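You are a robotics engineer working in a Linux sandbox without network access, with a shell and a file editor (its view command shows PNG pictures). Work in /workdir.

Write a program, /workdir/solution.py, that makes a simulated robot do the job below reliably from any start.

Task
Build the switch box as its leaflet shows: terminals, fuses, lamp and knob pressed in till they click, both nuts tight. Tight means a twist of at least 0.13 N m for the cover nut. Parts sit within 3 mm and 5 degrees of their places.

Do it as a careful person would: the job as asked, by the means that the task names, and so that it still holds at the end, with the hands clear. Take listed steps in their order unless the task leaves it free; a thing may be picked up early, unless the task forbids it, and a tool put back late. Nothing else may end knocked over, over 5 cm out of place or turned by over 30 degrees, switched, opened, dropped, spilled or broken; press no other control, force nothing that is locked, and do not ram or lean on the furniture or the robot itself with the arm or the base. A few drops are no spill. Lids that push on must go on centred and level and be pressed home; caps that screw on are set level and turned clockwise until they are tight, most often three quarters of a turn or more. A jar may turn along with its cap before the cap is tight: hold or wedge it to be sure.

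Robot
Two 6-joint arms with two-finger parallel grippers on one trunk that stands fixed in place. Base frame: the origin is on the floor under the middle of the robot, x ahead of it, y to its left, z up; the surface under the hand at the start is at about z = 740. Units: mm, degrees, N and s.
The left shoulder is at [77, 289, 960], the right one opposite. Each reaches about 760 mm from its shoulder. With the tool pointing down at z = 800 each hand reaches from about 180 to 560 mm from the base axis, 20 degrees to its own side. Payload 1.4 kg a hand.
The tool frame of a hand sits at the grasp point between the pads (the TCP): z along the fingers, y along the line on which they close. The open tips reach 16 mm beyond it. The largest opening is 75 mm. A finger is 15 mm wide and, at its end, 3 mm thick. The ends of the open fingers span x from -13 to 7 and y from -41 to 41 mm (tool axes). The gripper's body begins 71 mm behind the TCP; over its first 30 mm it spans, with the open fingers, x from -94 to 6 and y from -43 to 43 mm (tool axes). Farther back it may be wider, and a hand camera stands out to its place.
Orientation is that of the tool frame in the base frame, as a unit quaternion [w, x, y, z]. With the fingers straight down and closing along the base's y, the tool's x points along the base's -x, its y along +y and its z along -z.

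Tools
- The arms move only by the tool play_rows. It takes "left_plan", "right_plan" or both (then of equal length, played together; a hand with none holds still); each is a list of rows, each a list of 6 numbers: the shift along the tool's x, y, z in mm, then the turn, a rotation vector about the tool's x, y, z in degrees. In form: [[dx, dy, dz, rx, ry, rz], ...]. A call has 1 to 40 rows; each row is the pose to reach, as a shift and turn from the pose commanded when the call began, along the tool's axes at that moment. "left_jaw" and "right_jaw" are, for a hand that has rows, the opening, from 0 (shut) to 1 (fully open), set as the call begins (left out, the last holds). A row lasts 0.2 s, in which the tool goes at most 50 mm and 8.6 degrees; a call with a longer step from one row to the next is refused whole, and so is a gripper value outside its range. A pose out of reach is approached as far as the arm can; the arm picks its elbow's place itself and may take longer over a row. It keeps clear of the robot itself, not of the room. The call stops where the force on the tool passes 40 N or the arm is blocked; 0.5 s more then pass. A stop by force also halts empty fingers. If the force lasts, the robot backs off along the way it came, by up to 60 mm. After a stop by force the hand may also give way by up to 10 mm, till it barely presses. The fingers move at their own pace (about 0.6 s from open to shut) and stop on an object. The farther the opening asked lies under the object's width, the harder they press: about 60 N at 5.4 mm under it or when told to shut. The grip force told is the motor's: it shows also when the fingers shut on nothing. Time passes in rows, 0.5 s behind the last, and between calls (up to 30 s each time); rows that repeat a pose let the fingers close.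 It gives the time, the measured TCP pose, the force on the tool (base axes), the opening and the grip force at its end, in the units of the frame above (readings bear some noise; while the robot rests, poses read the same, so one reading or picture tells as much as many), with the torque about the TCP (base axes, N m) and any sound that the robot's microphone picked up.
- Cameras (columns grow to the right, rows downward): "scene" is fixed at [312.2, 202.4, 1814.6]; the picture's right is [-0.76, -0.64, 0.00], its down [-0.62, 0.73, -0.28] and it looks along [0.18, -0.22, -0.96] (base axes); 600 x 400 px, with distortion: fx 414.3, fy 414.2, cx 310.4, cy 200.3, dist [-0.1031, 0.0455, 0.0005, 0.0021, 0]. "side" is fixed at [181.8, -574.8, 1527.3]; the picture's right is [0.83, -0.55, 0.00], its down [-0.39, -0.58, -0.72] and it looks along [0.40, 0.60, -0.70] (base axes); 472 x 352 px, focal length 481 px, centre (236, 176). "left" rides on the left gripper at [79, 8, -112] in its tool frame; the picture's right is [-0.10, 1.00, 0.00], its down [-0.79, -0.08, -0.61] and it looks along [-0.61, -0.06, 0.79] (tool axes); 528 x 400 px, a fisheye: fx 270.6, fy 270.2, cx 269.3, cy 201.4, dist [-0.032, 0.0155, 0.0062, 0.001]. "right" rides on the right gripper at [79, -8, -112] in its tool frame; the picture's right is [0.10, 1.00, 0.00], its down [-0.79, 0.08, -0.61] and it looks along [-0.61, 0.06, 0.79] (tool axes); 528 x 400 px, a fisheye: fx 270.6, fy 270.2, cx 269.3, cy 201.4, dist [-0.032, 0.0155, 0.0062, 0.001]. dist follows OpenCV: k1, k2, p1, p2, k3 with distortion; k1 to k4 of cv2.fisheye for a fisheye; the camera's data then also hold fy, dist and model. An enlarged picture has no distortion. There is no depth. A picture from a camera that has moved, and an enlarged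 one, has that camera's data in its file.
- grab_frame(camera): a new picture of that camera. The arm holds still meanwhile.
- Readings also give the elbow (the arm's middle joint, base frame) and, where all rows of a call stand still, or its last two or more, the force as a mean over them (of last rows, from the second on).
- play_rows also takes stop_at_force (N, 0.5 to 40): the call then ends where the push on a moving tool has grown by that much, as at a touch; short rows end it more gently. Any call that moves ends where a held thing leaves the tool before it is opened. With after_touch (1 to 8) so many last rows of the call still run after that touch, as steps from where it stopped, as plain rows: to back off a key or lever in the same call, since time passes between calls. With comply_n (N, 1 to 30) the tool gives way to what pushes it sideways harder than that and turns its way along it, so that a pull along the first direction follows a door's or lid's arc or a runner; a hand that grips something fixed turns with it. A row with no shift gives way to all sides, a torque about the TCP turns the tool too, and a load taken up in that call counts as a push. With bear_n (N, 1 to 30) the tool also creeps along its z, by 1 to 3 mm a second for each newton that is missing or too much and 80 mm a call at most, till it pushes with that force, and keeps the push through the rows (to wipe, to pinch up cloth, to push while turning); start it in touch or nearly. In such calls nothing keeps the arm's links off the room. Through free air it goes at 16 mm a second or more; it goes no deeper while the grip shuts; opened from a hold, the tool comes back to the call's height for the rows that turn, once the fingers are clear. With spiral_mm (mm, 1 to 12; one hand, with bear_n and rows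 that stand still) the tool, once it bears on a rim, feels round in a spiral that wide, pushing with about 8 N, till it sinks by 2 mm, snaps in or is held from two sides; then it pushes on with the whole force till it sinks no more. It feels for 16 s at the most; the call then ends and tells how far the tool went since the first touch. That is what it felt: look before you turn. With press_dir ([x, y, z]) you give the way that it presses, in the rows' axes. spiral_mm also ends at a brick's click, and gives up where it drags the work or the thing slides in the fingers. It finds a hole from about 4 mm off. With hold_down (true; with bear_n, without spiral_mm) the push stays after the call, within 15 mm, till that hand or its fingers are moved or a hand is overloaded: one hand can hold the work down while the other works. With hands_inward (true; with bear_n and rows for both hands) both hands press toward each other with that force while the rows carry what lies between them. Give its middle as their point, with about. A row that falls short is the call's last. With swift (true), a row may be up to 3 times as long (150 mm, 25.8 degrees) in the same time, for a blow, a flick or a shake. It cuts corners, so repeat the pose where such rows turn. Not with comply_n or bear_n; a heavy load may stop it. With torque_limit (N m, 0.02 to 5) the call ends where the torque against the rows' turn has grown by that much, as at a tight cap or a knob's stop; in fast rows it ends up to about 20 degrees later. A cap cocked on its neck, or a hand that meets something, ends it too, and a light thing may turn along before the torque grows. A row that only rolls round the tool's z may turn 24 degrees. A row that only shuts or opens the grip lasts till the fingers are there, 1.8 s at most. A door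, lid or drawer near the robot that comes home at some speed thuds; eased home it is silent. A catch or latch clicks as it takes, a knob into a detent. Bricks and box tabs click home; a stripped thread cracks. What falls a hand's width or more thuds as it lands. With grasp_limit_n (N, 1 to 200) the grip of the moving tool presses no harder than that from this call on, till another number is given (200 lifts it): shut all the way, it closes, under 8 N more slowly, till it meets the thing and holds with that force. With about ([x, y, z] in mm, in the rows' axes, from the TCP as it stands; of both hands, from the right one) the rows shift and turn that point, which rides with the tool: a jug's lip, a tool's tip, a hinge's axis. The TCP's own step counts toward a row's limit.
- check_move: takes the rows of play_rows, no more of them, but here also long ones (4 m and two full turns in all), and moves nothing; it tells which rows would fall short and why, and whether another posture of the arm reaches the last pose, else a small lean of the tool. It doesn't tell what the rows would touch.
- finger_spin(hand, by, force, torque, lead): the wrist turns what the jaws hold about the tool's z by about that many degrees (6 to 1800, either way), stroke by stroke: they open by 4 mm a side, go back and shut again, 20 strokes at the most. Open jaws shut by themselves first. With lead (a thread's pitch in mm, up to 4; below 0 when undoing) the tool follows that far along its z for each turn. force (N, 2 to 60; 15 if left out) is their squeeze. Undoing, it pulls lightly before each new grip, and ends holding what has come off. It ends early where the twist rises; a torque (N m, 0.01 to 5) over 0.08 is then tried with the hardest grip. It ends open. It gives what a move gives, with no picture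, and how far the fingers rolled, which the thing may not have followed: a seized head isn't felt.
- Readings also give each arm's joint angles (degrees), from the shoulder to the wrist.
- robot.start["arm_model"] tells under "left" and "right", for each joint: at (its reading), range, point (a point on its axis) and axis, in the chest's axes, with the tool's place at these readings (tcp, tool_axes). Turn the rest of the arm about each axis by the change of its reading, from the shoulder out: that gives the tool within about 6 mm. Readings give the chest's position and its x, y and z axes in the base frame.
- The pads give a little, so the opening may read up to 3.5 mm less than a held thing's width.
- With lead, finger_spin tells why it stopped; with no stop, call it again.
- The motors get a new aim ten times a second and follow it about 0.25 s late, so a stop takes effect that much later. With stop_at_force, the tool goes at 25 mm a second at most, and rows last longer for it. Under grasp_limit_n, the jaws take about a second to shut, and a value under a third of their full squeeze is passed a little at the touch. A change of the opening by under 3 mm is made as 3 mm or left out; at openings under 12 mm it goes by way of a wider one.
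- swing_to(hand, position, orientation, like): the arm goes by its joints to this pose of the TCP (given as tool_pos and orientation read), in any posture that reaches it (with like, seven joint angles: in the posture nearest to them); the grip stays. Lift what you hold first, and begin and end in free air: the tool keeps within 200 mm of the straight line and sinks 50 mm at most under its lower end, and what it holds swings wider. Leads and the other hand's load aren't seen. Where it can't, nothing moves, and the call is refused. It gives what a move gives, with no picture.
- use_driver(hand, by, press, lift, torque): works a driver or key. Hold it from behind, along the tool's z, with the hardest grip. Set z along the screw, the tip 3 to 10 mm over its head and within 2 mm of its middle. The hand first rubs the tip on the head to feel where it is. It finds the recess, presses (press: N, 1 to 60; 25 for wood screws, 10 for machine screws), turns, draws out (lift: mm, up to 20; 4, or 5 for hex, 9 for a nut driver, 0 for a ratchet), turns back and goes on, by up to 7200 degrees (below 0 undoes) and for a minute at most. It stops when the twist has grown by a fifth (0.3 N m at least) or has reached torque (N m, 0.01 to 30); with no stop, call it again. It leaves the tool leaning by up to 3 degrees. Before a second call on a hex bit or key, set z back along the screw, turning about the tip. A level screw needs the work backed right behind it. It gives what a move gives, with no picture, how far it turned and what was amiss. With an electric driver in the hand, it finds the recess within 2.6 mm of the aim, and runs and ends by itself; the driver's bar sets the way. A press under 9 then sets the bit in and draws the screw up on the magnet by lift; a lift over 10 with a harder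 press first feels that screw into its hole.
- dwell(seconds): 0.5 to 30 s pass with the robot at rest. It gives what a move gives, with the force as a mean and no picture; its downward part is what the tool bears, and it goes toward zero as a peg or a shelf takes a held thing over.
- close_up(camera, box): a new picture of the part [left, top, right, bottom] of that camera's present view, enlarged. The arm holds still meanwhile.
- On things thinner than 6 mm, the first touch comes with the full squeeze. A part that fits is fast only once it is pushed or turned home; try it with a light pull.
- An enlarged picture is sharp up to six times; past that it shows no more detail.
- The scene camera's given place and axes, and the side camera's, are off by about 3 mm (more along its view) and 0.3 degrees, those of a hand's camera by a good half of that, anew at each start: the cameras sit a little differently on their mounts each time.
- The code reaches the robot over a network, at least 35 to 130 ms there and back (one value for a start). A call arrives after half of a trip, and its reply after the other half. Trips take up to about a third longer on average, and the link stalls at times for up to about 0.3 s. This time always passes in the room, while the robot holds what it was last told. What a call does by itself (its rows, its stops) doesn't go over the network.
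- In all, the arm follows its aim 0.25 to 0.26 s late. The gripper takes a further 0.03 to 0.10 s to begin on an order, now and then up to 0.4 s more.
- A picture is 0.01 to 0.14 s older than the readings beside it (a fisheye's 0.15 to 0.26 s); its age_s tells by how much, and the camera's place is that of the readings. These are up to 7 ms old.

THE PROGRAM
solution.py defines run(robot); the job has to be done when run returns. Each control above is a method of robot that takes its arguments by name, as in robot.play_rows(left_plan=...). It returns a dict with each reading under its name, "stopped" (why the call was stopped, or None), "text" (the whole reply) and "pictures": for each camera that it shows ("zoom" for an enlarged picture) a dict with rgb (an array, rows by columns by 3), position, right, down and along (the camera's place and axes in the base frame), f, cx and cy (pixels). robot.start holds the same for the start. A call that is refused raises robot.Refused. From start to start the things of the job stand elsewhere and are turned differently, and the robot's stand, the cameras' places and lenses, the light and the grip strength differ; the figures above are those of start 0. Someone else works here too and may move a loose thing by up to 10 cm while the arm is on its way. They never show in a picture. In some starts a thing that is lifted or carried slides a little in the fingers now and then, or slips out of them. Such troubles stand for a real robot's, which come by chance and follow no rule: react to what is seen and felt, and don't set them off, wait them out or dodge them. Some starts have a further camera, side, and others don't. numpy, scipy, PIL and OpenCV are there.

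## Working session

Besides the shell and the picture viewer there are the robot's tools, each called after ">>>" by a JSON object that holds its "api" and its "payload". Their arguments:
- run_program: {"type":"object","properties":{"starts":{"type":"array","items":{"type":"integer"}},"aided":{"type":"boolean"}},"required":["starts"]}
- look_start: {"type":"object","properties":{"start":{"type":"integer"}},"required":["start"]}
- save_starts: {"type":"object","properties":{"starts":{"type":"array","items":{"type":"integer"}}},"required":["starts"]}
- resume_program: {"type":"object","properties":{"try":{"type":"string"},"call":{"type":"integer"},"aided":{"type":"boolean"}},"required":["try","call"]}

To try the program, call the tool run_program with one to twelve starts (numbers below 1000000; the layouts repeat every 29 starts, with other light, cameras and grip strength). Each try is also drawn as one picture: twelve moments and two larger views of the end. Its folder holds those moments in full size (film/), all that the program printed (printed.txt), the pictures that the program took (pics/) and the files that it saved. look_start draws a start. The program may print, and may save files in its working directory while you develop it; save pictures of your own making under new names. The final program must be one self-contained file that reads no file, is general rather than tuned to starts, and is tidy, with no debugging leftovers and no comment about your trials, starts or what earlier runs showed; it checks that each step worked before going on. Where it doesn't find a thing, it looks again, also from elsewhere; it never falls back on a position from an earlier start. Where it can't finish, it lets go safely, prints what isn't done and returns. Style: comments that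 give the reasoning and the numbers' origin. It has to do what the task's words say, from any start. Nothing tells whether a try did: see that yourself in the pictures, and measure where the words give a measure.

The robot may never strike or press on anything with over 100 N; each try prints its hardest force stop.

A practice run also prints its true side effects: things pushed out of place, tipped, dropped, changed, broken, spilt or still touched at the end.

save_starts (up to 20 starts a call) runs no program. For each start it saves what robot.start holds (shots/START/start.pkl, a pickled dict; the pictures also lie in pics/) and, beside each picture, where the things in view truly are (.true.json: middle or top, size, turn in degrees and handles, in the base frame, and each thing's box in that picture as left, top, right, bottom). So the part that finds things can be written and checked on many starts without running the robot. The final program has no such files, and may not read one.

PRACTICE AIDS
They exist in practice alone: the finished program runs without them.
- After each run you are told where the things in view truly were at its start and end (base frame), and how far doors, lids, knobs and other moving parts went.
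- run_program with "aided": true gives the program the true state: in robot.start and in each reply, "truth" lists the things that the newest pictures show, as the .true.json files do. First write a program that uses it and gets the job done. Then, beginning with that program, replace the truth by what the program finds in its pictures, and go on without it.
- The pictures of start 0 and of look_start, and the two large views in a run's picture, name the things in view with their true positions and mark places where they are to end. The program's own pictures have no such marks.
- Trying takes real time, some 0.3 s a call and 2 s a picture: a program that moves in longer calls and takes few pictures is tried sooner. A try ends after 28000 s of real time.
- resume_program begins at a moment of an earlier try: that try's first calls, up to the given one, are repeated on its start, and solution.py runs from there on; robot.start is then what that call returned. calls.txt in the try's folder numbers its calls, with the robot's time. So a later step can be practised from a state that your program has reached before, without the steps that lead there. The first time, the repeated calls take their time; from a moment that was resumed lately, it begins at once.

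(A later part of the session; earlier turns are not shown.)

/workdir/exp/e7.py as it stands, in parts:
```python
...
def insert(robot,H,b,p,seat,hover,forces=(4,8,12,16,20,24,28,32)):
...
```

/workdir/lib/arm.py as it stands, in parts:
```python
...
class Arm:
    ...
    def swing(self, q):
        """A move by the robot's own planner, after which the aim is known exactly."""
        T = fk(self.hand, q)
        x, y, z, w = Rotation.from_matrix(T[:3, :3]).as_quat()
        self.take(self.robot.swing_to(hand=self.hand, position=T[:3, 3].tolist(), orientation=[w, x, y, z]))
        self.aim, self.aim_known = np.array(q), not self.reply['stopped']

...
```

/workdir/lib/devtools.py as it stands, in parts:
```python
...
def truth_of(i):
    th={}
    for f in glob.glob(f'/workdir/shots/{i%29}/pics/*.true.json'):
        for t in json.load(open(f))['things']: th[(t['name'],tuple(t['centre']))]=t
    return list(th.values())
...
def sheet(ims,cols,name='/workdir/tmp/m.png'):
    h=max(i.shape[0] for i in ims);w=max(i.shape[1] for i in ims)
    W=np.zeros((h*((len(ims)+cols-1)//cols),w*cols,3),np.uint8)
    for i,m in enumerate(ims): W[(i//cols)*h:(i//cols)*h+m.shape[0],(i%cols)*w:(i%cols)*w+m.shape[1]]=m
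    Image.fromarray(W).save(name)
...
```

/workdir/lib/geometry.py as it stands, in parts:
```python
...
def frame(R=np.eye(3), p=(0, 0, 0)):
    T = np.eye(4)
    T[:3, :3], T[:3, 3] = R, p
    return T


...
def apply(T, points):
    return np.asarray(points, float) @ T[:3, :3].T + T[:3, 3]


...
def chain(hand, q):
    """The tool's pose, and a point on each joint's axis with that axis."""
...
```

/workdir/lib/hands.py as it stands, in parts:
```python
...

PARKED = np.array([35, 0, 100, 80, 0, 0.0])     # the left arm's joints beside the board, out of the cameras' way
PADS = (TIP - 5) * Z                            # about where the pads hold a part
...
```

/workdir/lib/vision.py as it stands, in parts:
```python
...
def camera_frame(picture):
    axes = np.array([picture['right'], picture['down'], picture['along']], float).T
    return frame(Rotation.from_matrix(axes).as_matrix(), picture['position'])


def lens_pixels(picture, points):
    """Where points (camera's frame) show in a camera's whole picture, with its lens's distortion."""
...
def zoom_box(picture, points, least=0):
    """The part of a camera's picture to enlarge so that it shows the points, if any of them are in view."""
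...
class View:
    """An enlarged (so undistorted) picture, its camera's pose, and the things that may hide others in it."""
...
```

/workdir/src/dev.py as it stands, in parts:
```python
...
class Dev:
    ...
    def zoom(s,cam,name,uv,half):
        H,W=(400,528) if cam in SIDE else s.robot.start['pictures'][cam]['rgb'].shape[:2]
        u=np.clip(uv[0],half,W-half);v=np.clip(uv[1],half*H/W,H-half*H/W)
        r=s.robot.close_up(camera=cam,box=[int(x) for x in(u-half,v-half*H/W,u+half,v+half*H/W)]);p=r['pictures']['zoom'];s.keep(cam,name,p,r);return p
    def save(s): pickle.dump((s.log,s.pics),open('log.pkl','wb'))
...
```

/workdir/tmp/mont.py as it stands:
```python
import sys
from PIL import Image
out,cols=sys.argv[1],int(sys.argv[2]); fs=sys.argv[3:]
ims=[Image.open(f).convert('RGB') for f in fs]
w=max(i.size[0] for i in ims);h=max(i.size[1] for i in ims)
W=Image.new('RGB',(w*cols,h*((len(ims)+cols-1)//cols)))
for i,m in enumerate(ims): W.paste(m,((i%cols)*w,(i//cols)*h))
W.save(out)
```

View /workdir/runs/016_start5/film.png

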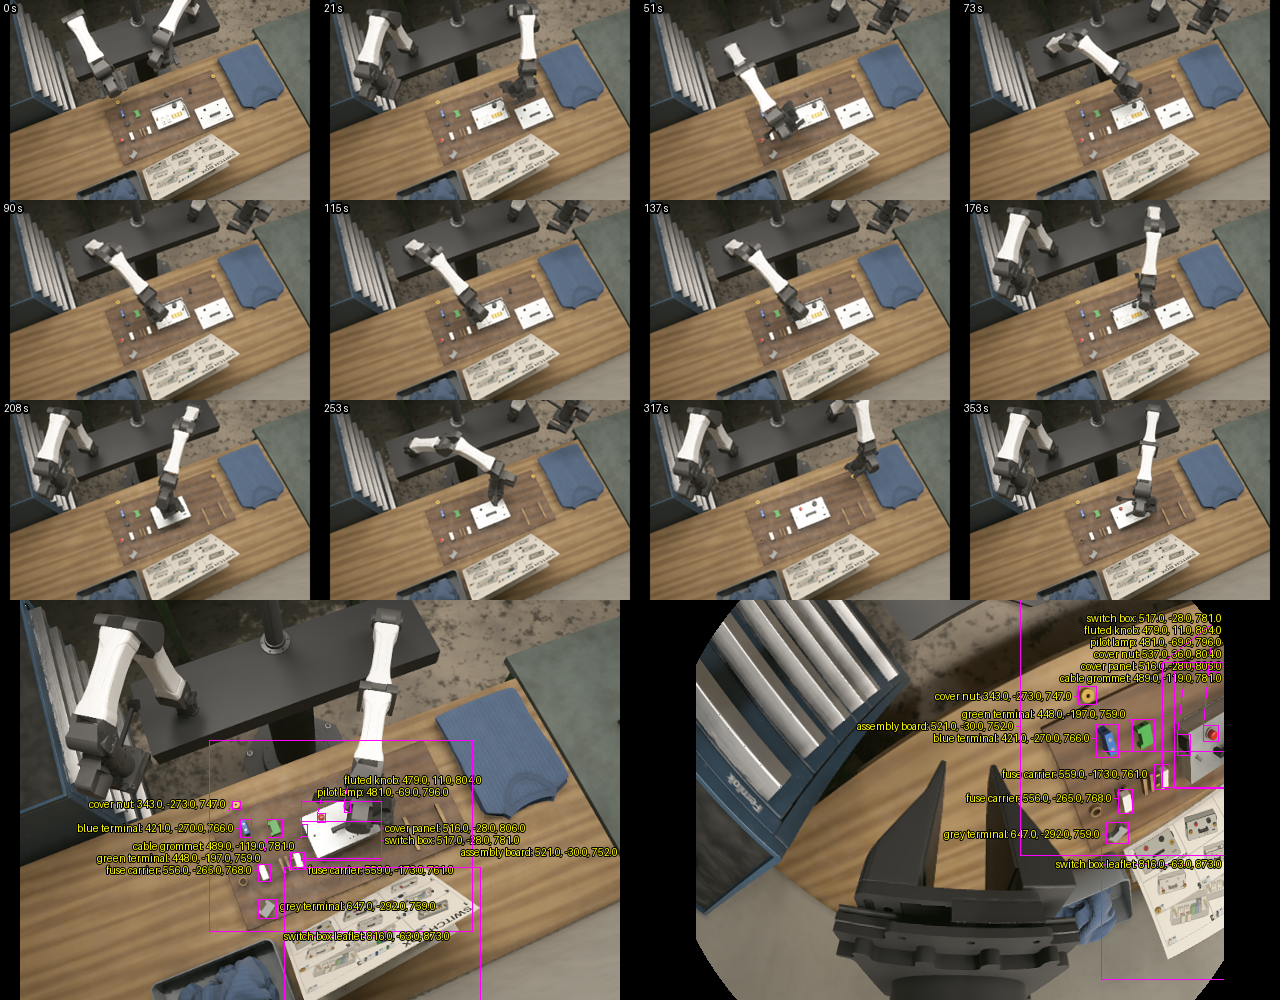

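```bash
cd /workdir
for r in 012 014 016; do echo == $r; grep -E "^\S+ \S+ (grip|refit)" runs/${r}_start5/trace.txt | cut -c1-170; done; python3 - <<'E'
import pickle,numpy as np
np.set_printoptions(precision=2,suppress=True)
for i in range(40):
    s=pickle.load(open(f'/workdir/shots/{i}/start.pkl','rb'));p=s['pictures']['scene']
    print(i,np.array(p['position']),np.array(p['along']),round(p['f']),p['rgb'].shape[:2],'side' in s['pictures'], np.array(s['pictures']['side']['position']) if 'side' in s['pictures'] else '')
E
```

```text
== 012
[37 86s] refit blue terminal 236 0.75 6.49 [ 415.9  -271.79  764.34] [1.23 0.7  0.42]  #13
[43 98s] grip blue terminal 39.10 189 0.78 0.21 [-0.75 -0.07 -1.13 -0.13 -0.47 -0.03]  #14
[48 117s] grip blue terminal 39.10 189 0.79 0.08 [-0.5  -0.11 -1.32 -0.19 -0.99 -0.04]  #16
[67 171s] refit blue terminal 208 0.82 1.13 [537.07   3.45 770.6 ] [-0.71 -0.11 -0.24]  #19
[71 182s] refit fuse carrier 105 0.70 2.26 [ 554.44 -265.47  765.8 ] [ 0.08  0.03 -0.06]  #20
[77 194s] grip fuse carrier 41.00 111 0.79 3.27 [ 1.71  0.24 -3.29  0.17 -3.66 -0.07]  #21
[80 200s] grip fuse carrier 41.00 106 0.71 0.71 [ 1.42 -0.36 -2.78  0.17 -3.83 -0.06]  #23
[98 250s] refit fuse carrier 135 0.72 4.13 [536.78 -45.98 775.76] [-1.03 -0.2   0.06]  #26
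[101 257s] refit cable grommet 187 0.78 1.21 [407.04  -7.84 763.66] [-0.17  0.29  0.18]  #27
[111 271s] grip cable grommet 12.20 109 0.65 1.36 [-1.99 -0.05 -1.54 -0.27  0.25 -0.03]  #28
[114 277s] grip cable grommet 12.20 109 0.69 0.06 [-2.38 -0.03 -1.21 -0.09  0.97 -0.02]  #30
== 014
[35 74s] refit cable grommet 201 0.82 0.54 [408.01  -6.79 765.71] [-0.99  0.21  0.71] [-0.05  0.36  0.18]  #13
[40 85s] grip cable grommet 12.20 128 0.70 0.14 [ 0.61 -0.07  0.08 -0.19  0.46 -0.09]  #14
[45 95s] grip cable grommet 12.20 128 0.72 0.01 [-0.06 -0.    0.07  0.03 -0.46  0.04]  #17
[56 123s] grip cable grommet 12.20 128 0.72 0.02 [-0.    0.01 -0.04  0.11  0.21  0.04]  #20
[67 155s] grip cable grommet 12.20 128 0.73 0.00 [-0.02 -0.    0.03  0.04 -0.13  0.01]  #23
[78 191s] grip cable grommet 12.20 128 0.70 0.00 [-0.04 -0.01  0.01  0.01 -0.07 -0.01]  #26
[89 224s] grip cable grommet 12.20 128 0.71 0.05 [-0.01 -0.    0.08 -0.06 -1.01  0.03]  #29
[100 254s] grip cable grommet 12.20 128 0.73 0.03 [ 0.01 -0.01 -0.13 -0.01  0.84 -0.04]  #32
[112 284s] refit cable grommet 164 0.81 1.08 [ 490.27 -120.49  781.31] [-0.73 -0.49 -0.19] [0.2  0.25 0.45]  #34
[115 293s] refit cable grommet 202 0.78 0.82 [438.59 126.69 765.85] [-1.41  0.69  0.85] [-0.05  0.43 -0.5 ]  #35
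[121 306s] grip cable grommet 12.20 129 0.79 0.40 [-0.91  0.08  0.56  0.42  0.13  0.11]  #36
[126 317s] grip cable grommet 12.20 129 0.77 0.03 [-0.11 -0.06  0.23 -0.08 -0.02 -0.04]  #39
[139 346s] refit cable grommet 163 0.89 1.21 [490.16  60.65 781.56] [-0.84  0.65  0.06] [ 0.01  0.2  -0.19]  #41
[141 350s] refit cover panel 399 0.90 5.43 [603.38 196.84 763.73] [-2.62  1.84 -3.27] [ 0.34  0.12 -0.06]  #42
[149 369s] grip cover panel 59.70 346 0.75 2.19 [-3.17  0.05 -1.86  0.09 -0.25  0.06]  #43
[154 385s] grip cover panel 59.70 351 0.79 0.22 [-0.12  0.14  0.01 -0.19 -0.15 -0.31]  #46
[171 448s] grip cover panel 59.70 351 0.78 0.01 [ 0.02 -0.02 -0.03  0.05 -0.08  0.08]  #49
== 016
[35 63s] refit cable grommet 201 0.84 0.83 [407.37  -7.21 765.58] [-1.63 -0.21  0.58] [-0.19  0.49  0.13]  #13
[41 77s] grip cable grommet 12.20 130 0.74 0.10 [ 0.49 -0.09  0.02 -0.14  0.19 -0.07]  #14
[46 89s] grip cable grommet 12.20 130 0.77 0.02 [-0.11 -0.01  0.13  0.08 -0.17  0.08]  #17
[52 106s] grip cable grommet 12.20 130 0.72 0.00 [ 0.05  0.   -0.1  -0.02 -0.03 -0.04]  #19
[60 125s] grip cable grommet 12.20 130 0.76 0.00 [-0.03  0.    0.02  0.02 -0.05 -0.  ]  #21
[71 150s] grip cable grommet 12.20 130 0.76 0.00 [ 0.02 -0.   -0.04 -0.04  0.1  -0.01]  #23
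[78 167s] grip cable grommet 12.20 130 0.76 0.00 [-0.04 -0.    0.01  0.06 -0.11  0.01]  #25
[89 197s] refit cable grommet 160 0.77 2.58 [ 489.71 -120.42  782.01] [-1.29 -0.42  0.71] [0.32 0.24 0.73]  #27
[94 207s] refit cable grommet 202 0.76 0.96 [438.42 127.04 765.82] [-1.58  1.04  0.82] [ 0.01  0.5  -0.36]  #28
[99 219s] grip cable grommet 12.20 128 0.79 0.18 [-0.7   0.11  0.47 -0.08  0.02  0.11]  #29
[104 230s] grip cable grommet 12.20 128 0.80 0.01 [-0.05 -0.01  0.05  0.1  -0.01 -0.01]  #32
[111 249s] grip cable grommet 12.20 128 0.79 0.00 [-0.03 -0.    0.04  0.06 -0.07 -0.02]  #34
[121 274s] refit cable grommet 154 0.90 0.59 [490.53  59.94 781.8 ] [-0.47 -0.06  0.5 ] [0.22 0.27 0.47]  #36
[123 278s] refit cover panel 406 0.92 3.23 [604.7  197.94 764.65] [-1.3   2.94 -2.35] [0.42 0.03 0.14]  #37
[130 296s] grip cover panel 59.70 346 0.81 0.96 [-2.02  0.1  -1.24  0.11 -0.45  0.04]  #38
[135 308s] grip cover panel 59.70 350 0.80 0.01 [ 0.1   0.04  0.06 -0.02  0.11  0.  ]  #41
[148 341s] refit cover panel 398 0.94 0.86 [520.51 -29.23 796.6 ] [-0.49  0.77 -0.4 ] [ 0.1   0.03 -0.02]  #44
[153 357s] refit fluted knob 112 0.59 0.97 [ 476.27 -268.45  760.59] [-2.73 -2.45  0.59] [ 0.37  0.07 -0.08]  #45
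[158 370s] grip fluted knob 26.60 85 0.72 2.37 [ 1.17 -0.16  0.02 -1.1  -4.45 -0.2 ]  #46
[163 384s] grip fluted knob 26.60 87 0.66 0.15 [ 0.21 -0.04 -0.23 -0.35 -0.04 -0.1 ]  #51
[174 420s] refit fluted knob 92 0.70 0.87 [485.74   9.58 806.11] [ 0.74 -0.42  0.11] [0.21 0.3  0.  ]  #54
[176 425s] refit pilot lamp 122 0.58 0.21 [ 555.26 -327.01  768.07] [-0.74 -2.01  0.07] [ 0.06 -0.09  0.03]  #55
[182 439s] grip pilot lamp 16.00 52 0.77 0.11 [-0.68  0.07  0.19  0.09 -0.22  0.01]  #56
[188 457s] grip pilot lamp 16.00 43 0.52 1.32 [-1.57  0.35 -1.42 -0.31 -0.42  0.01]  #59
[199 490s] refit pilot lamp 87 0.64 0.48 [484.5  -69.69 797.82] [-0.5   0.31  0.62] [ 0.21 -0.2  -0.  ]  #61
[204 502s] refit cover nut 139 0.57 3.83 [407.14 287.67 761.71] [0.14 2.67 2.71] [ 0.36  0.1  -0.  ]  #62
[210 513s] grip cover nut 20.50 92 0.63 0.38 [-0.44  0.06 -0.23  0.53  0.22 -0.2 ]  #63
[219 546s] grip cover nut 20.50 94 0.64 0.02 [-0.2   0.04  0.04  0.07  0.   -0.03]  #70
[229 571s] grip cover nut 20.50 92 0.65 0.39 [-0.42 -0.   -0.65 -0.49  0.67  0.18]  #73
0 [ 312.2  202.4 1814.6] [ 0.18 -0.22 -0.96] 414 (400, 600) True [ 181.8 -574.8 1527.3]
1 [ 326.4  230.5 1751.7] [ 0.08 -0.24 -0.97] 397 (400, 600) True [ 869.1 -186.2 1603.3]
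2 [ 274.9   96.2 1767.8] [ 0.2  -0.17 -0.97] 466 (400, 600) True [ 611.1 -538.9 1634.6]
3 [ 556.8  126.1 1773.1] [-0.11 -0.17 -0.98] 416 (400, 600) True [ 235.5  643.5 1391.9]
4 [ 308.2   86.1 1759.1] [ 0.14  0.01 -0.99] 342 (400, 600) True [ 236.3  741.8 1401.6]
5 [ 814.6 -184.4 2078.6] [-0.27  0.11 -0.96] 496 (400, 600) True [ 258.3 -723.9 1429.3]
6 [ 296.3  189.7 1808.2] [ 0.25 -0.13 -0.96] 496 (400, 600) True [ 357.8  829.9 1465.5]
7 [  47.1  -29.9 1783. ] [ 0.36  0.04 -0.93] 418 (400, 600) True [ 232.6 -781.3 1393.6]
8 [ 316.9  113.8 1776.8] [ 0.15 -0.19 -0.97] 445 (400, 600) True [ 468.6 -666.8 1441. ]
9 [ 114.4  190.9 2168.3] [ 0.24 -0.19 -0.95] 496 (400, 600) True [ 543.2  701.9 1545.2]
10 [ 184.8  302.3 1715. ] [ 0.33 -0.24 -0.91] 435 (400, 600) True [ 245.7  835.9 1364.4]
11 [ 316.7  131.7 1784.7] [ 0.09 -0.03 -1.  ] 371 (400, 600) True [ 152.2  951.6 1773.8]
12 [  77.1  103.6 2048. ] [ 0.37 -0.18 -0.91] 496 (400, 600) True [ 181.6  908.8 1539.3]
13 [ 289.   162.8 1778.7] [ 0.18 -0.22 -0.96] 390 (400, 600) True [ 873.2  300.3 1642.6]
14 [ 200.3  222.3 1805.5] [ 0.22 -0.2  -0.95] 476 (400, 600) True [ 649.  -741.1 1460.2]
15 [ 270.7   55.1 1770.9] [ 0.19 -0.14 -0.97] 496 (400, 600) True [ 867.5 -330.2 1539.1]
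16 [ 343.4  297.5 1787.9] [ 0.21 -0.23 -0.95] 403 (400, 600) True [ 174.8  896.5 1830.8]
17 [  97.   168.4 1770.1] [ 0.33 -0.26 -0.91] 430 (400, 600) True [  28.9  713.  1409.8]
18 [ 327.1    9.5 1868.5] [ 0.1  -0.06 -0.99] 446 (400, 600) True [ 143.4 -573.8 1618.2]
19 [ 142.4  209.1 1733.6] [ 0.34 -0.24 -0.91] 460 (400, 600) True [ 322.4 -630.  1425.9]
20 [ 266.1  -86.6 1860.7] [ 0.16  0.06 -0.99] 348 (400, 600) True [ 386.9  698.6 1465. ]
21 [ 338.4  208.9 1816.8] [ 0.06 -0.16 -0.99] 445 (400, 600) True [ 849.2 -458.5 1490.5]
22 [ 331.7  127.2 1788.4] [ 0.17 -0.05 -0.98] 470 (400, 600) True [-201.  1240.2 1906.3]
23 [ 106.1  395.3 2102.6] [ 0.25 -0.29 -0.92] 496 (400, 600) True [ 554.3  641.6 1622.9]
24 [  63.6  104.3 2097. ] [ 0.33 -0.14 -0.93] 496 (400, 600) True [  13.9  914.7 1617.1]
25 [ 140.7  155.3 2090.5] [ 0.27 -0.23 -0.93] 496 (400, 600) True [ 857.  -591.4 1481.2]
26 [ 136.5  -33.1 2088.1] [ 0.22  0.09 -0.97] 482 (400, 600) True [ 193.2  719.7 1506.1]
27 [ 111.2   52.5 1706. ] [ 0.33  0.01 -0.94] 390 (400, 600) True [ 107.   729.5 1345.2]
28 [ 238.8  247.3 1772.4] [ 0.18 -0.28 -0.94] 465 (400, 600) True [ 357.7 -655.7 1404.4]
29 [-114.8 -119.  2140. ] [ 0.39  0.09 -0.91] 496 (400, 600) True [ 651.8 -601.5 1684. ]
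30 [ 277.2  204.5 1793.9] [ 0.14 -0.23 -0.96] 430 (400, 600) True [ 755.   612.3 1446.6]
31 [ 297.7  164.8 1754.9] [ 0.16 -0.26 -0.95] 448 (400, 600) True [ 601.5 -670.5 1528.4]
32 [ 496.3   73.3 1785.7] [-0.05 -0.13 -0.99] 392 (400, 600) True [ 236.7  658.5 1369.1]
33 [ 123.3  405.8 2031. ] [ 0.25 -0.29 -0.92] 496 (400, 600) True [ 200.9 1095.6 1495.1]
34 [ 697.7  -84.7 1758. ] [-0.27  0.05 -0.96] 409 (400, 600) True [ 234.6 -731.2 1411. ]
35 [ 333.9  433.2 1759.5] [ 0.22 -0.35 -0.91] 426 (400, 600) True [  35.3 1116.1 1559.9]
36 [ 183.6  -70.3 1793.2] [ 0.23 -0.01 -0.97] 399 (400, 600) True [ 616.4 -561.1 1629.5]
37 [ 247.4  233.1 1741.8] [ 0.22 -0.31 -0.93] 434 (400, 600) True [  52.  -848.8 1668.3]
38 [ 329.6   95.6 1816. ] [ 0.13 -0.21 -0.97] 387 (400, 600) True [ 281.8  742.5 1354. ]
39 [ 237.   159.1 1745.7] [ 0.24 -0.03 -0.97] 434 (400, 600) True [ 760.2 -703.  1704.4]
```

```bash
cd /workdir; python3 - <<'E'
import sys;sys.path.insert(0,'lib')
from devtools import *
import collections
D=collections.defaultdict(list)
for i in range(29):
    for t in truth_of(i): D[t['name']].append(t)
for n,l in D.items():
    c=np.array([t.get('centre',t.get('top',[0,0,0])) for t in l]);print(n,len(l),c.min(0),c.max(0),{k:v for k,v in l[0].items() if k not in('name','centre','box')})
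for az,sh,el,wp in((35,0,100,80),(60,-15,110,85),(55,-20,115,85)):
    T,p,a=chain('left',np.array([az,sh,el,wp,0,0.]));print(p.round(),T[:3,3])
E
cat runs/003_start4/pics/001_zoom.json; python3 -c "
from PIL import Image;import glob
for f in sorted(glob.glob('/workdir/runs/003_start4/pics/*zoom.png')): print(Image.open(f).size,end=' ')"; python3 tmp/mont.py tmp/m.png 4 $(for i in 0 1 2 3 7 9 10 12 17 22 23 29 33 34 35 36; do echo shots/$i/pics/000_scene.png; done)
```

```text
cable grommet 58 [ 335. -158.  746.] [665. 354. 765.] {'size': [13.0, 28.0, 25.0], 'yaw': -68.0, 'tilt': 0, 'foot_top_z': [752.0, 777.0]}
cover panel 29 [606. 145. 776.] [606. 345. 776.] {'size': [185.0, 120.0, 24.0], 'yaw': -90.0, 'tilt': 0, 'foot_top_z': [764.0, 788.0]}
grey terminal 29 [ 348. -376.  747.] [654. -81. 759.] {'size': [14.0, 40.0, 28.0], 'yaw': -117.0, 'tilt': 90, 'foot_top_z': [752.0, 766.0]}
blue terminal 29 [ 324. -273.  747.] [617. -33. 766.] {'size': [14.0, 40.0, 28.0], 'yaw': 101.0, 'tilt': 90, 'foot_top_z': [752.0, 766.0]}
green terminal 29 [ 328. -263.  747.] [605. -20. 759.] {'size': [14.0, 40.0, 28.0], 'yaw': 58.0, 'tilt': 90, 'foot_top_z': [752.0, 766.0]}
fuse carrier 58 [ 327. -318.  749.] [622. -37. 768.] {'size': [18.0, 42.0, 28.0], 'yaw': 165.0, 'tilt': 90, 'foot_top_z': [752.0, 770.0]}
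cover nut 58 [ 322. -315.  747.] [592. 465. 759.] {'size': [22.0, 22.0, 15.0], 'yaw': -103.0, 'tilt': 0, 'foot_top_z': [752.0, 767.0]}
pilot lamp 29 [ 556. -375.  768.] [ 556. -175.  768.] {'size': [22.0, 22.0, 32.0], 'yaw': 90.0, 'tilt': 0, 'foot_top_z': [752.0, 784.0]}
fluted knob 29 [ 322. -302.  748.] [618. -24. 760.] {'size': [28.0, 28.0, 16.0], 'yaw': 142.0, 'tilt': 0, 'foot_top_z': [752.0, 768.0]}
switch box 29 [521. -80. 781.] [521. 120. 781.] {'size': [183.0, 118.0, 58.0], 'yaw': -90.0, 'tilt': 0, 'foot_top_z': [752.0, 810.0]}
assembly board 29 [521. -80. 752.] [521. 120. 752.] {'size': [660.0, 320.0, 24.0], 'yaw': -90.0, 'tilt': 0, 'foot_top_z': [740.0, 764.0]}
folded work shirt 8 [489. 496. 749.] [507. 601. 769.] {'size': [286.0, 372.0, 20.0], 'yaw': -89.0, 'tilt': 0, 'foot_top_z': [760.0, 779.0]}
top tool cabinet drawer 2 [-100. -617.  872.] [-100. -617.  872.] {'handles': [[-100.0, -454.0, 912.0]], 'moves': 'slides', 'axis': [0.0, 1.0, 0.0], 'now': 0.0, 'shut_open': [0.0, 375.0]}
ear defenders 2 [ 100. -850. 1001.] [ 100. -750. 1001.] {'size': [126.0, 191.0, 82.0], 'yaw': 170.0, 'tilt': 0, 'foot_top_z': [960.0, 1042.0], 'handles': [[84.0, -838.0, 977.0]]}
safety goggles 1 [-100. -750.  997.] [-100. -750.  997.] {'size': [164.0, 159.0, 76.0], 'yaw': -170.0, 'tilt': 1, 'foot_top_z': [959.0, 1036.0]}
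[[  60.  300.  960.]
 [  76.  311.  960.]
 [  76.  311. 1224.]
 [ 283.  456. 1241.]
 [ 283.  456. 1167.]
 [ 283.  456. 1167.]] [ 246.52  430.6  1000.24]
[[  60.  300.  960.]
 [  70.  317.  960.]
 [  36.  258. 1215.]
 [ 160.  474. 1253.]
 [ 160.  474. 1179.]
 [ 160.  474. 1179.]] [ 138.48  435.94 1013.12]
[[  60.  300.  960.]
 [  71.  316.  960.]
 [  20.  242. 1208.]
 [ 163.  447. 1246.]
 [ 163.  447. 1172.]
 [ 163.  447. 1172.]] [ 137.43  410.59 1006.2 ]
{"position": [308.2, 86.1, 1759.1], "right": [0.0406, -0.9992, 0.0], "down": [-0.9898, -0.0402, -0.1368], "along": [0.1367, 0.0055, -0.9906], "f": 1063.3, "cx": 286.3, "cy": 631.3, "age_s": 0.025}(600, 396) (600, 396) (600, 396) (600, 396) (600, 396) (600, 396) (600, 396) (600, 396) (600, 396) (600, 396) 
```

View /workdir/tmp/m.png

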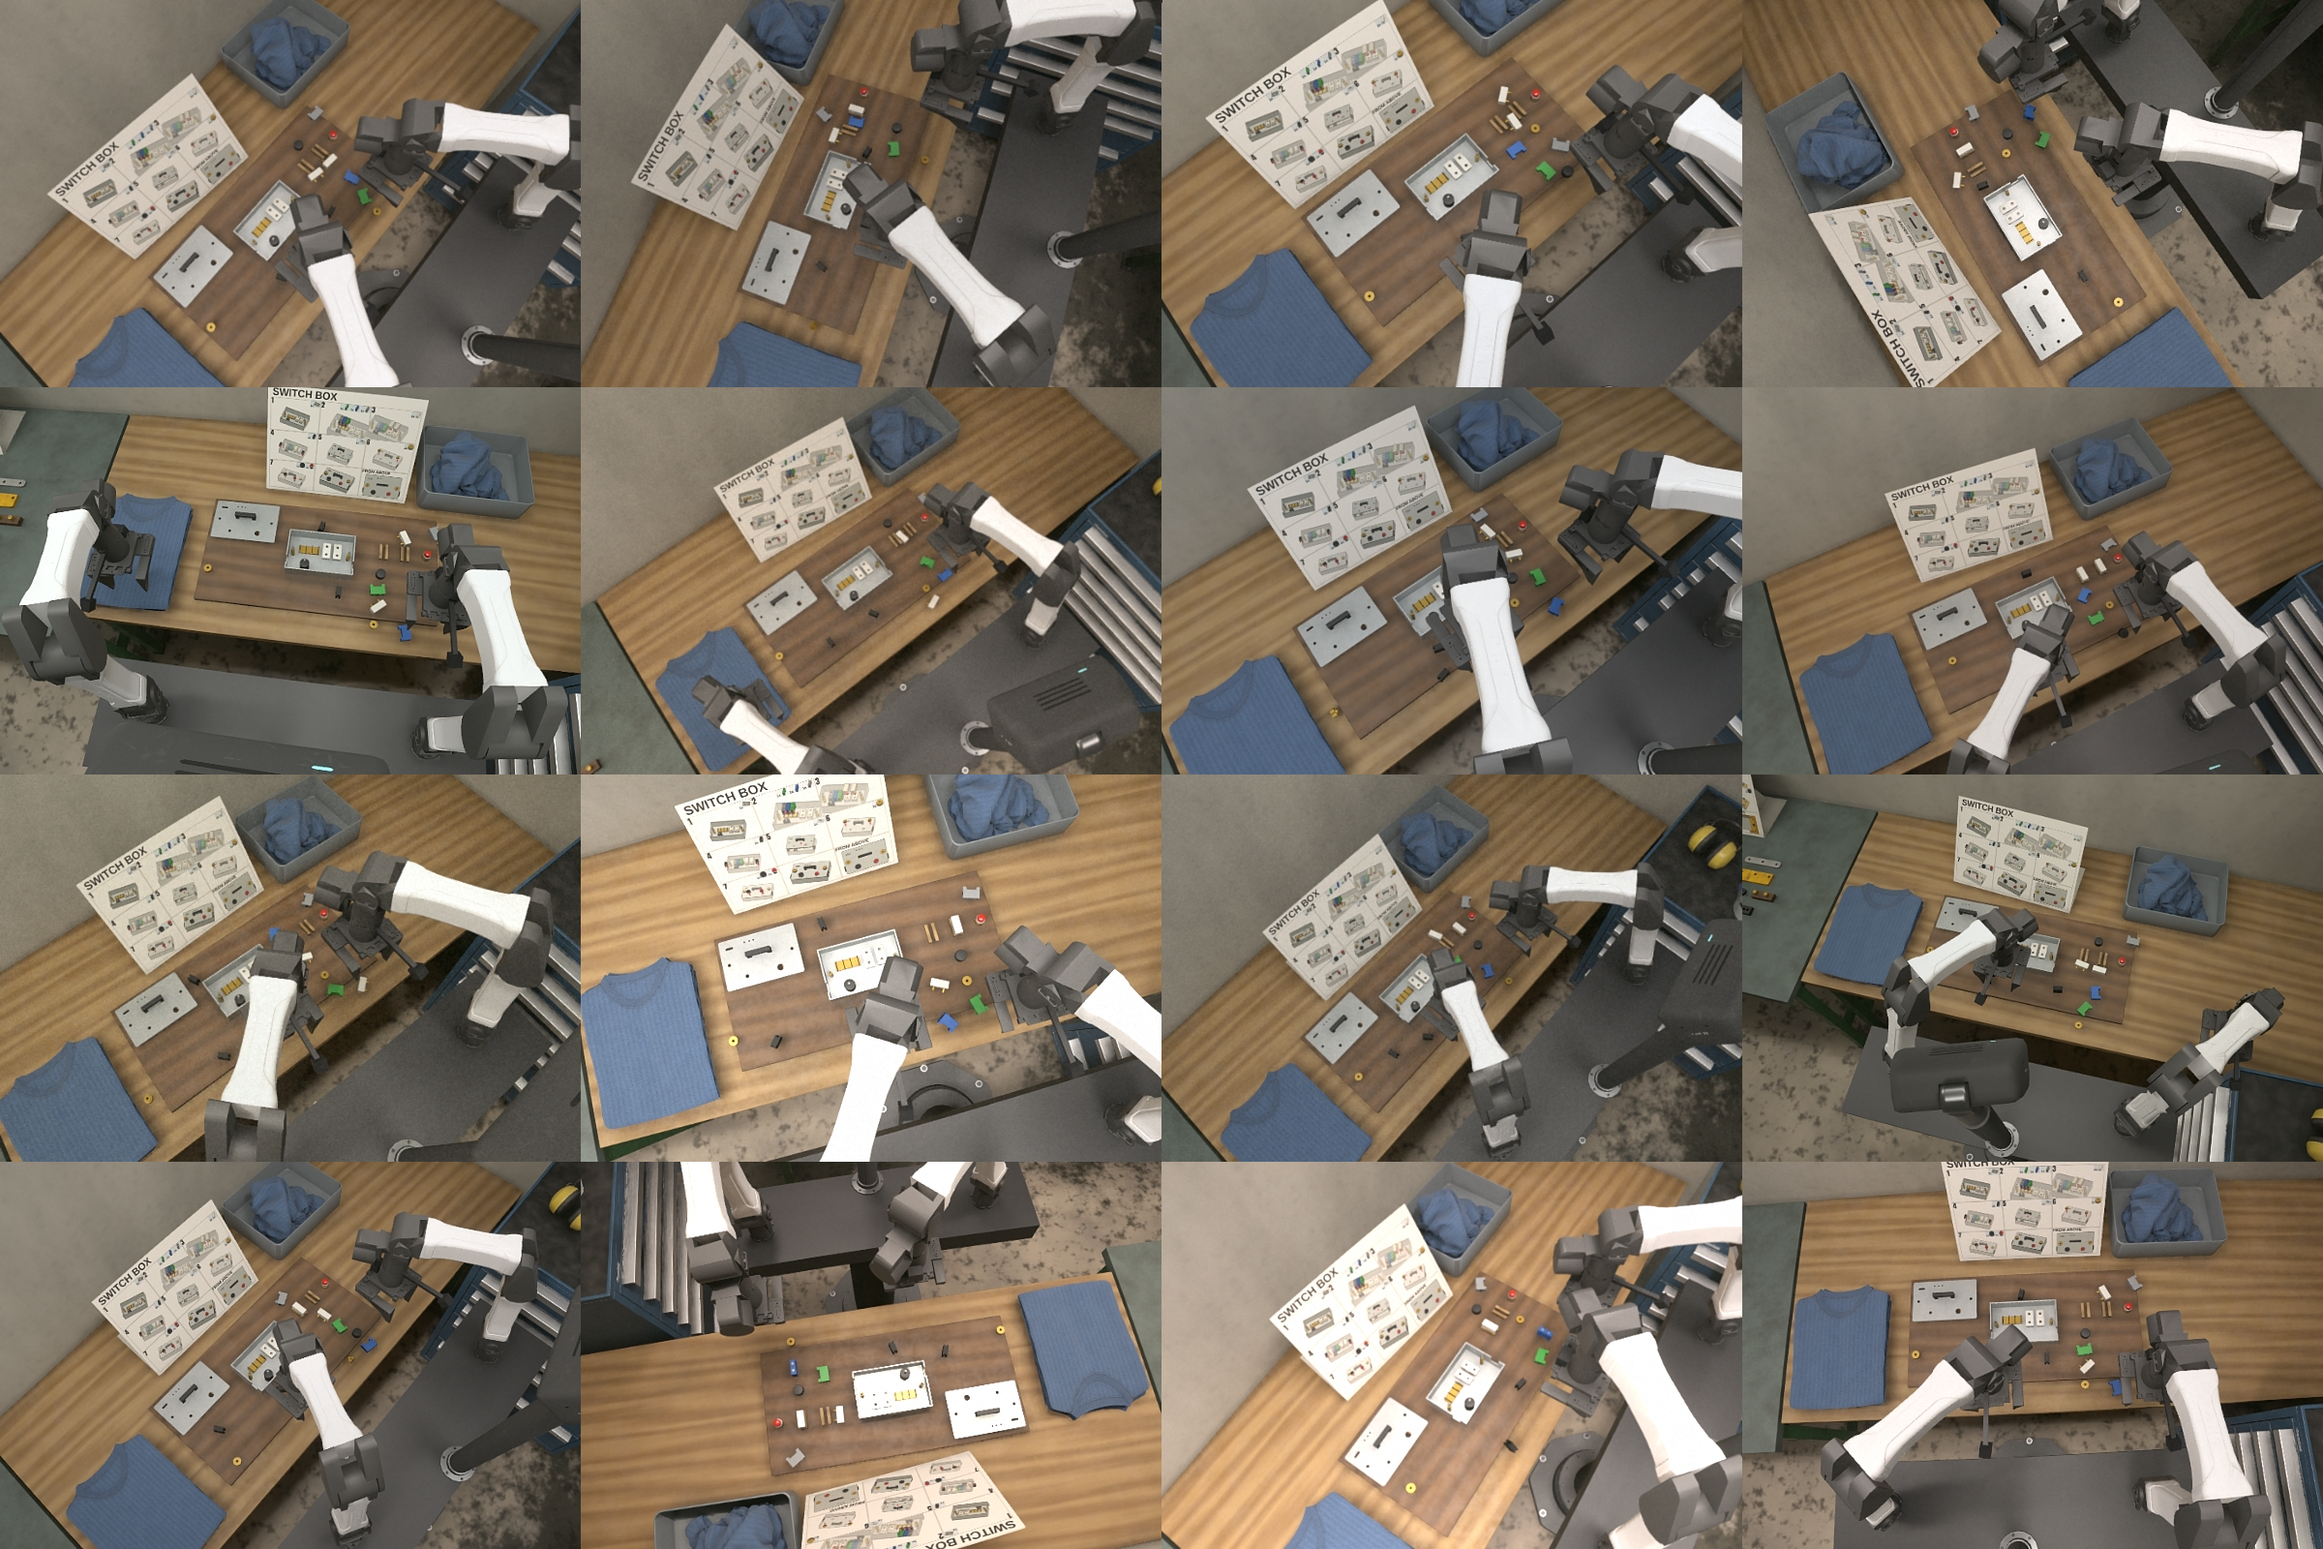

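```bash
cd /workdir; cat >> lib/vision.py <<'E'


def scene_view(robot, points, zoom, scale):
    """Enlarged scene pictures that cover the points, joined into one view straight down with `scale` pixels a mm."""
    lens = robot.start['pictures']['scene']
    size = np.array(lens['rgb'].shape[1::-1])
    T = frame(np.c_[-Y, -X, -Z], lens['position'])
    f = scale * (T[2, 3] - points[:, 2].min())
    seen = apply(inv(T), points)
    uv = seen[:, :2] / seen[:, 2:] * f
    lens_matrix = np.c_[np.eye(3, 2) * f, np.r_[-uv.min(axis=0), 1]]
    rgb = np.zeros((*np.ptp(uv, axis=0).astype(int)[::-1], 3), np.uint8)
    # The tiles overlap by an eighth, since an enlarged picture doesn't bend as the whole one does.
    uv = np.clip(lens_pixels(lens, apply(inv(camera_frame(lens)), points)), 0, size)
    half, pitch = size / zoom / 2, size / zoom * 7 / 8
    for tile in np.unique((uv - uv.min(axis=0)) // pitch, axis=0):
        middle = np.clip(uv.min(axis=0) + (tile + 0.5) * pitch, half, size - half)
        picture = robot.close_up(camera='scene', box=[int(v) for v in np.r_[middle - half, middle + half]])['pictures']['zoom']
        own = [[picture['f'], 0, picture['cx'] - 0.5], [0, picture['f'], picture['cy'] - 0.5], [0, 0, 1]]
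        warp = lens_matrix @ T[:3, :3].T @ camera_frame(picture)[:3, :3] @ np.linalg.inv(own)
        cv2.warpPerspective(picture['rgb'], warp, rgb.shape[1::-1], rgb, cv2.INTER_LINEAR, cv2.BORDER_TRANSPARENT)
    return View({'rgb': rgb, 'f': f, 'cx': lens_matrix[0, 2] + 0.5, 'cy': lens_matrix[1, 2] + 0.5}, T)
E
sed -i 's/^PARKED = np.array(\[35, 0, 100, 80, 0, 0.0\])/PARKED = np.array([50, -15, 98, 80, 0, 0.0])/' lib/hands.py
cat > exp/e10.py <<'E'
import sys;sys.path.insert(0,'/workdir/lib')
from devtools import *
from hands import *
def run(robot):
    th=robot.start['truth'] if isinstance(robot.start['truth'],list) else robot.start['truth']['things']
    for h in SIDE: Arm(robot,h).swing(PARKED*[SIDE[h],1,1,1,1,1])
    by=[t for t in th if t['name']=='assembly board'][0]['centre'][1]
    def grid(x0,x1,y0,y1,z): return np.array(list(itertools.product(np.linspace(x0,x1,30),np.linspace(y0,y1,50),[z])))
    t=time.time()
    v0=scene_view(robot,grid(330,720,-300,330,752),2.5,1.0)
    v=scene_view(robot,grid(521-235,521+185,by-385,by+400,752),5.5,2.0)
    lens=robot.start['pictures']['scene']
    lf=[t for t in th if 'leaflet' in t['name']]
    if lf:
        c=np.array(lf[0]['centre']);robot.close_up(camera='scene',box=zoom_box(lens,apply(inv(camera_frame(lens)),c+np.array([[20,-60,30],[20,60,30]]))))
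    r=robot.grab_frame(camera='scene')
    pickle.dump(dict(views=[dict(rgb=x.rgb,f=x.f,cx=x.centre[0]+.5,cy=x.centre[1]+.5,T=x.T) for x in(v0,v)],truth=r['truth']),open('scene.pkl','wb'))
    Image.fromarray(v.rgb).save('mosaic.png');print(time.time()-t)
E
cp exp/e10.py solution.py; python3 -c "
import sys;sys.path.insert(0,'lib')
from hands import *
print(chain('left',PARKED)[1].round(),fk('left',PARKED).round(2))"
```

```text
[[  60.  300.  960.]
 [  73.  315.  960.]
 [  29.  263. 1215.]
 [ 181.  444. 1304.]
 [ 194.  460. 1234.]
 [ 194.  460. 1234.]] [[  -0.61   -0.77    0.19  198.66]
 [  -0.73    0.64    0.22  465.25]
 [  -0.29    0.     -0.96 1061.75]
 [   0.      0.      0.      1.  ]]
```

>>> {"api": "run_program", "payload": {"starts": [0,29], "aided": true}}

```text
start 0: the program ran to its end; ended at 5 s after 21 calls; force stops 0; side effects: none; picture: runs/017_start0/film.png
truly, at the start (base frame, mm): cable grommet middle [409.0, 169.0, 765.0], turned -68.0 degrees; cable grommet middle [422.0, -48.0, 765.0], turned 11.0 degrees; cover panel middle [606.0, 295.0, 776.0], turned -90.0 degrees; grey terminal middle [641.0, -250.0, 759.0], turned -117.0 degrees; blue terminal middle [438.0, -164.0, 759.0], turned 101.0 degrees; green terminal middle [379.0, -141.0, 759.0], turned 58.0 degrees; fuse carrier middle [516.0, -104.0, 761.0], turned 165.0 degrees; cover nut middle [464.0, 378.0, 759.0], turned -103.0 degrees; fuse carrier middle [520.0, -161.0, 761.0], turned -3.0 degrees; cover nut middle [327.0, -132.0, 747.0], turned 103.0 degrees; pilot lamp middle [556.0, -225.0, 768.0], turned 90.0 degrees; fluted knob middle [614.0, -142.0, 760.0], turned 142.0 degrees; switch box middle [521.0, 70.0, 781.0], turned -90.0 degrees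; assembly board middle [521.0, 70.0, 752.0], turned -90.0 degrees
truly, at the end (base frame, mm): cable grommet middle [409.0, 169.0, 765.0], turned -68.0 degrees; cable grommet middle [422.0, -48.0, 765.0], turned 11.0 degrees; cover panel middle [606.0, 295.0, 776.0], turned -90.0 degrees; grey terminal middle [641.0, -250.0, 759.0], turned -117.0 degrees; blue terminal middle [438.0, -164.0, 759.0], turned 101.0 degrees; green terminal middle [379.0, -141.0, 759.0], turned 58.0 degrees; fuse carrier middle [516.0, -104.0, 761.0], turned 165.0 degrees; cover nut middle [464.0, 378.0, 759.0], turned -103.0 degrees; fuse carrier middle [520.0, -161.0, 761.0], turned -3.0 degrees; cover nut middle [327.0, -132.0, 747.0], turned 103.0 degrees; pilot lamp middle [556.0, -225.0, 768.0], turned 90.0 degrees; fluted knob middle [614.0, -142.0, 760.0], turned 142.0 degrees; ear defenders middle [100.0, -800.0, 1001.0], turned 170.0 degrees; safety goggles middle [-100.0, -700.0, 997.0], turned -170.0 degrees; top tool cabinet drawer middle [-100.0, -667.0, 872.0], slid to 0.0 (shut 0.0, open 375.0); folded work shirt middle [490.0, 596.0, 769.0], turned -89.0 degrees
truly, parts that move: top tool cabinet drawer slides from 0 (shut) to 375 (open) mm: 0 at the start, 0 to 0 on the way, 0 at the end
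9.590794563293457

start 29: the program ran to its end; ended at 4 s after 15 calls; force stops 0; side effects: none; picture: runs/017_start29/film.png
truly, at the start (base frame, mm): cable grommet middle [409.0, 169.0, 765.0], turned -68.0 degrees; cable grommet middle [422.0, -48.0, 765.0], turned 11.0 degrees; cover panel middle [606.0, 295.0, 776.0], turned -90.0 degrees; grey terminal middle [641.0, -250.0, 759.0], turned -116.0 degrees; blue terminal middle [438.0, -164.0, 759.0], turned 101.0 degrees; green terminal middle [379.0, -141.0, 759.0], turned 58.0 degrees; fuse carrier middle [516.0, -104.0, 761.0], turned 165.0 degrees; cover nut middle [464.0, 378.0, 759.0], turned -103.0 degrees; fuse carrier middle [520.0, -161.0, 761.0], turned -3.0 degrees; cover nut middle [327.0, -132.0, 747.0], turned 103.0 degrees; pilot lamp middle [556.0, -225.0, 768.0], turned 90.0 degrees; fluted knob middle [614.0, -142.0, 760.0], turned 142.0 degrees; switch box middle [521.0, 70.0, 781.0], turned -90.0 degrees; assembly board middle [521.0, 70.0, 752.0], turned -90.0 degrees; ear defenders middle [100.0, -800.0, 1001.0], turned 170.0 degrees; top tool cabinet drawer middle [-100.0, -667.0, 872.0], slid to 0.0 (shut 0.0, open 375.0)
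truly, at the end (base frame, mm): cable grommet middle [409.0, 169.0, 765.0], turned -68.0 degrees; cable grommet middle [422.0, -48.0, 765.0], turned 11.0 degrees; cover panel middle [606.0, 295.0, 776.0], turned -90.0 degrees; grey terminal middle [641.0, -250.0, 759.0], turned -116.0 degrees; blue terminal middle [438.0, -164.0, 759.0], turned 101.0 degrees; green terminal middle [379.0, -141.0, 759.0], turned 58.0 degrees; fuse carrier middle [516.0, -104.0, 761.0], turned 165.0 degrees; cover nut middle [464.0, 378.0, 759.0], turned -103.0 degrees; fuse carrier middle [520.0, -161.0, 761.0], turned -3.0 degrees; cover nut middle [327.0, -132.0, 747.0], turned 103.0 degrees; pilot lamp middle [556.0, -225.0, 768.0], turned 90.0 degrees; fluted knob middle [614.0, -142.0, 760.0], turned 142.0 degrees; ear defenders middle [100.0, -800.0, 1001.0], turned 170.0 degrees; safety goggles middle [-100.0, -700.0, 997.0], turned -170.0 degrees; top tool cabinet drawer middle [-100.0, -667.0, 872.0], slid to 0.0 (shut 0.0, open 375.0); folded work shirt middle [489.0, 596.0, 769.0], turned -89.0 degrees
truly, parts that move: top tool cabinet drawer slides from 0 (shut) to 375 (open) mm: 0 at the start, 0 to 0 on the way, 0 at the end; second tool cabinet drawer slides from 0 (shut) to 375 (open) mm: 0 at the start, 0 to 0 on the way, 0 at the end
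7.189961194992065
```

```bash
cd /workdir; python3 - <<'E'
import sys;sys.path.insert(0,'lib')
from devtools import *
ims=[np.array(Image.open(f'runs/017_start{s}/mosaic.png')) for s in(0,29)]
z=[np.array(Image.open(sorted(glob.glob(f'runs/017_start{s}/pics/*zoom.png'))[-1]).convert('RGB')) for s in(0,29)]
sheet([ims[1]],1)
E
```

```text
(no output)
```

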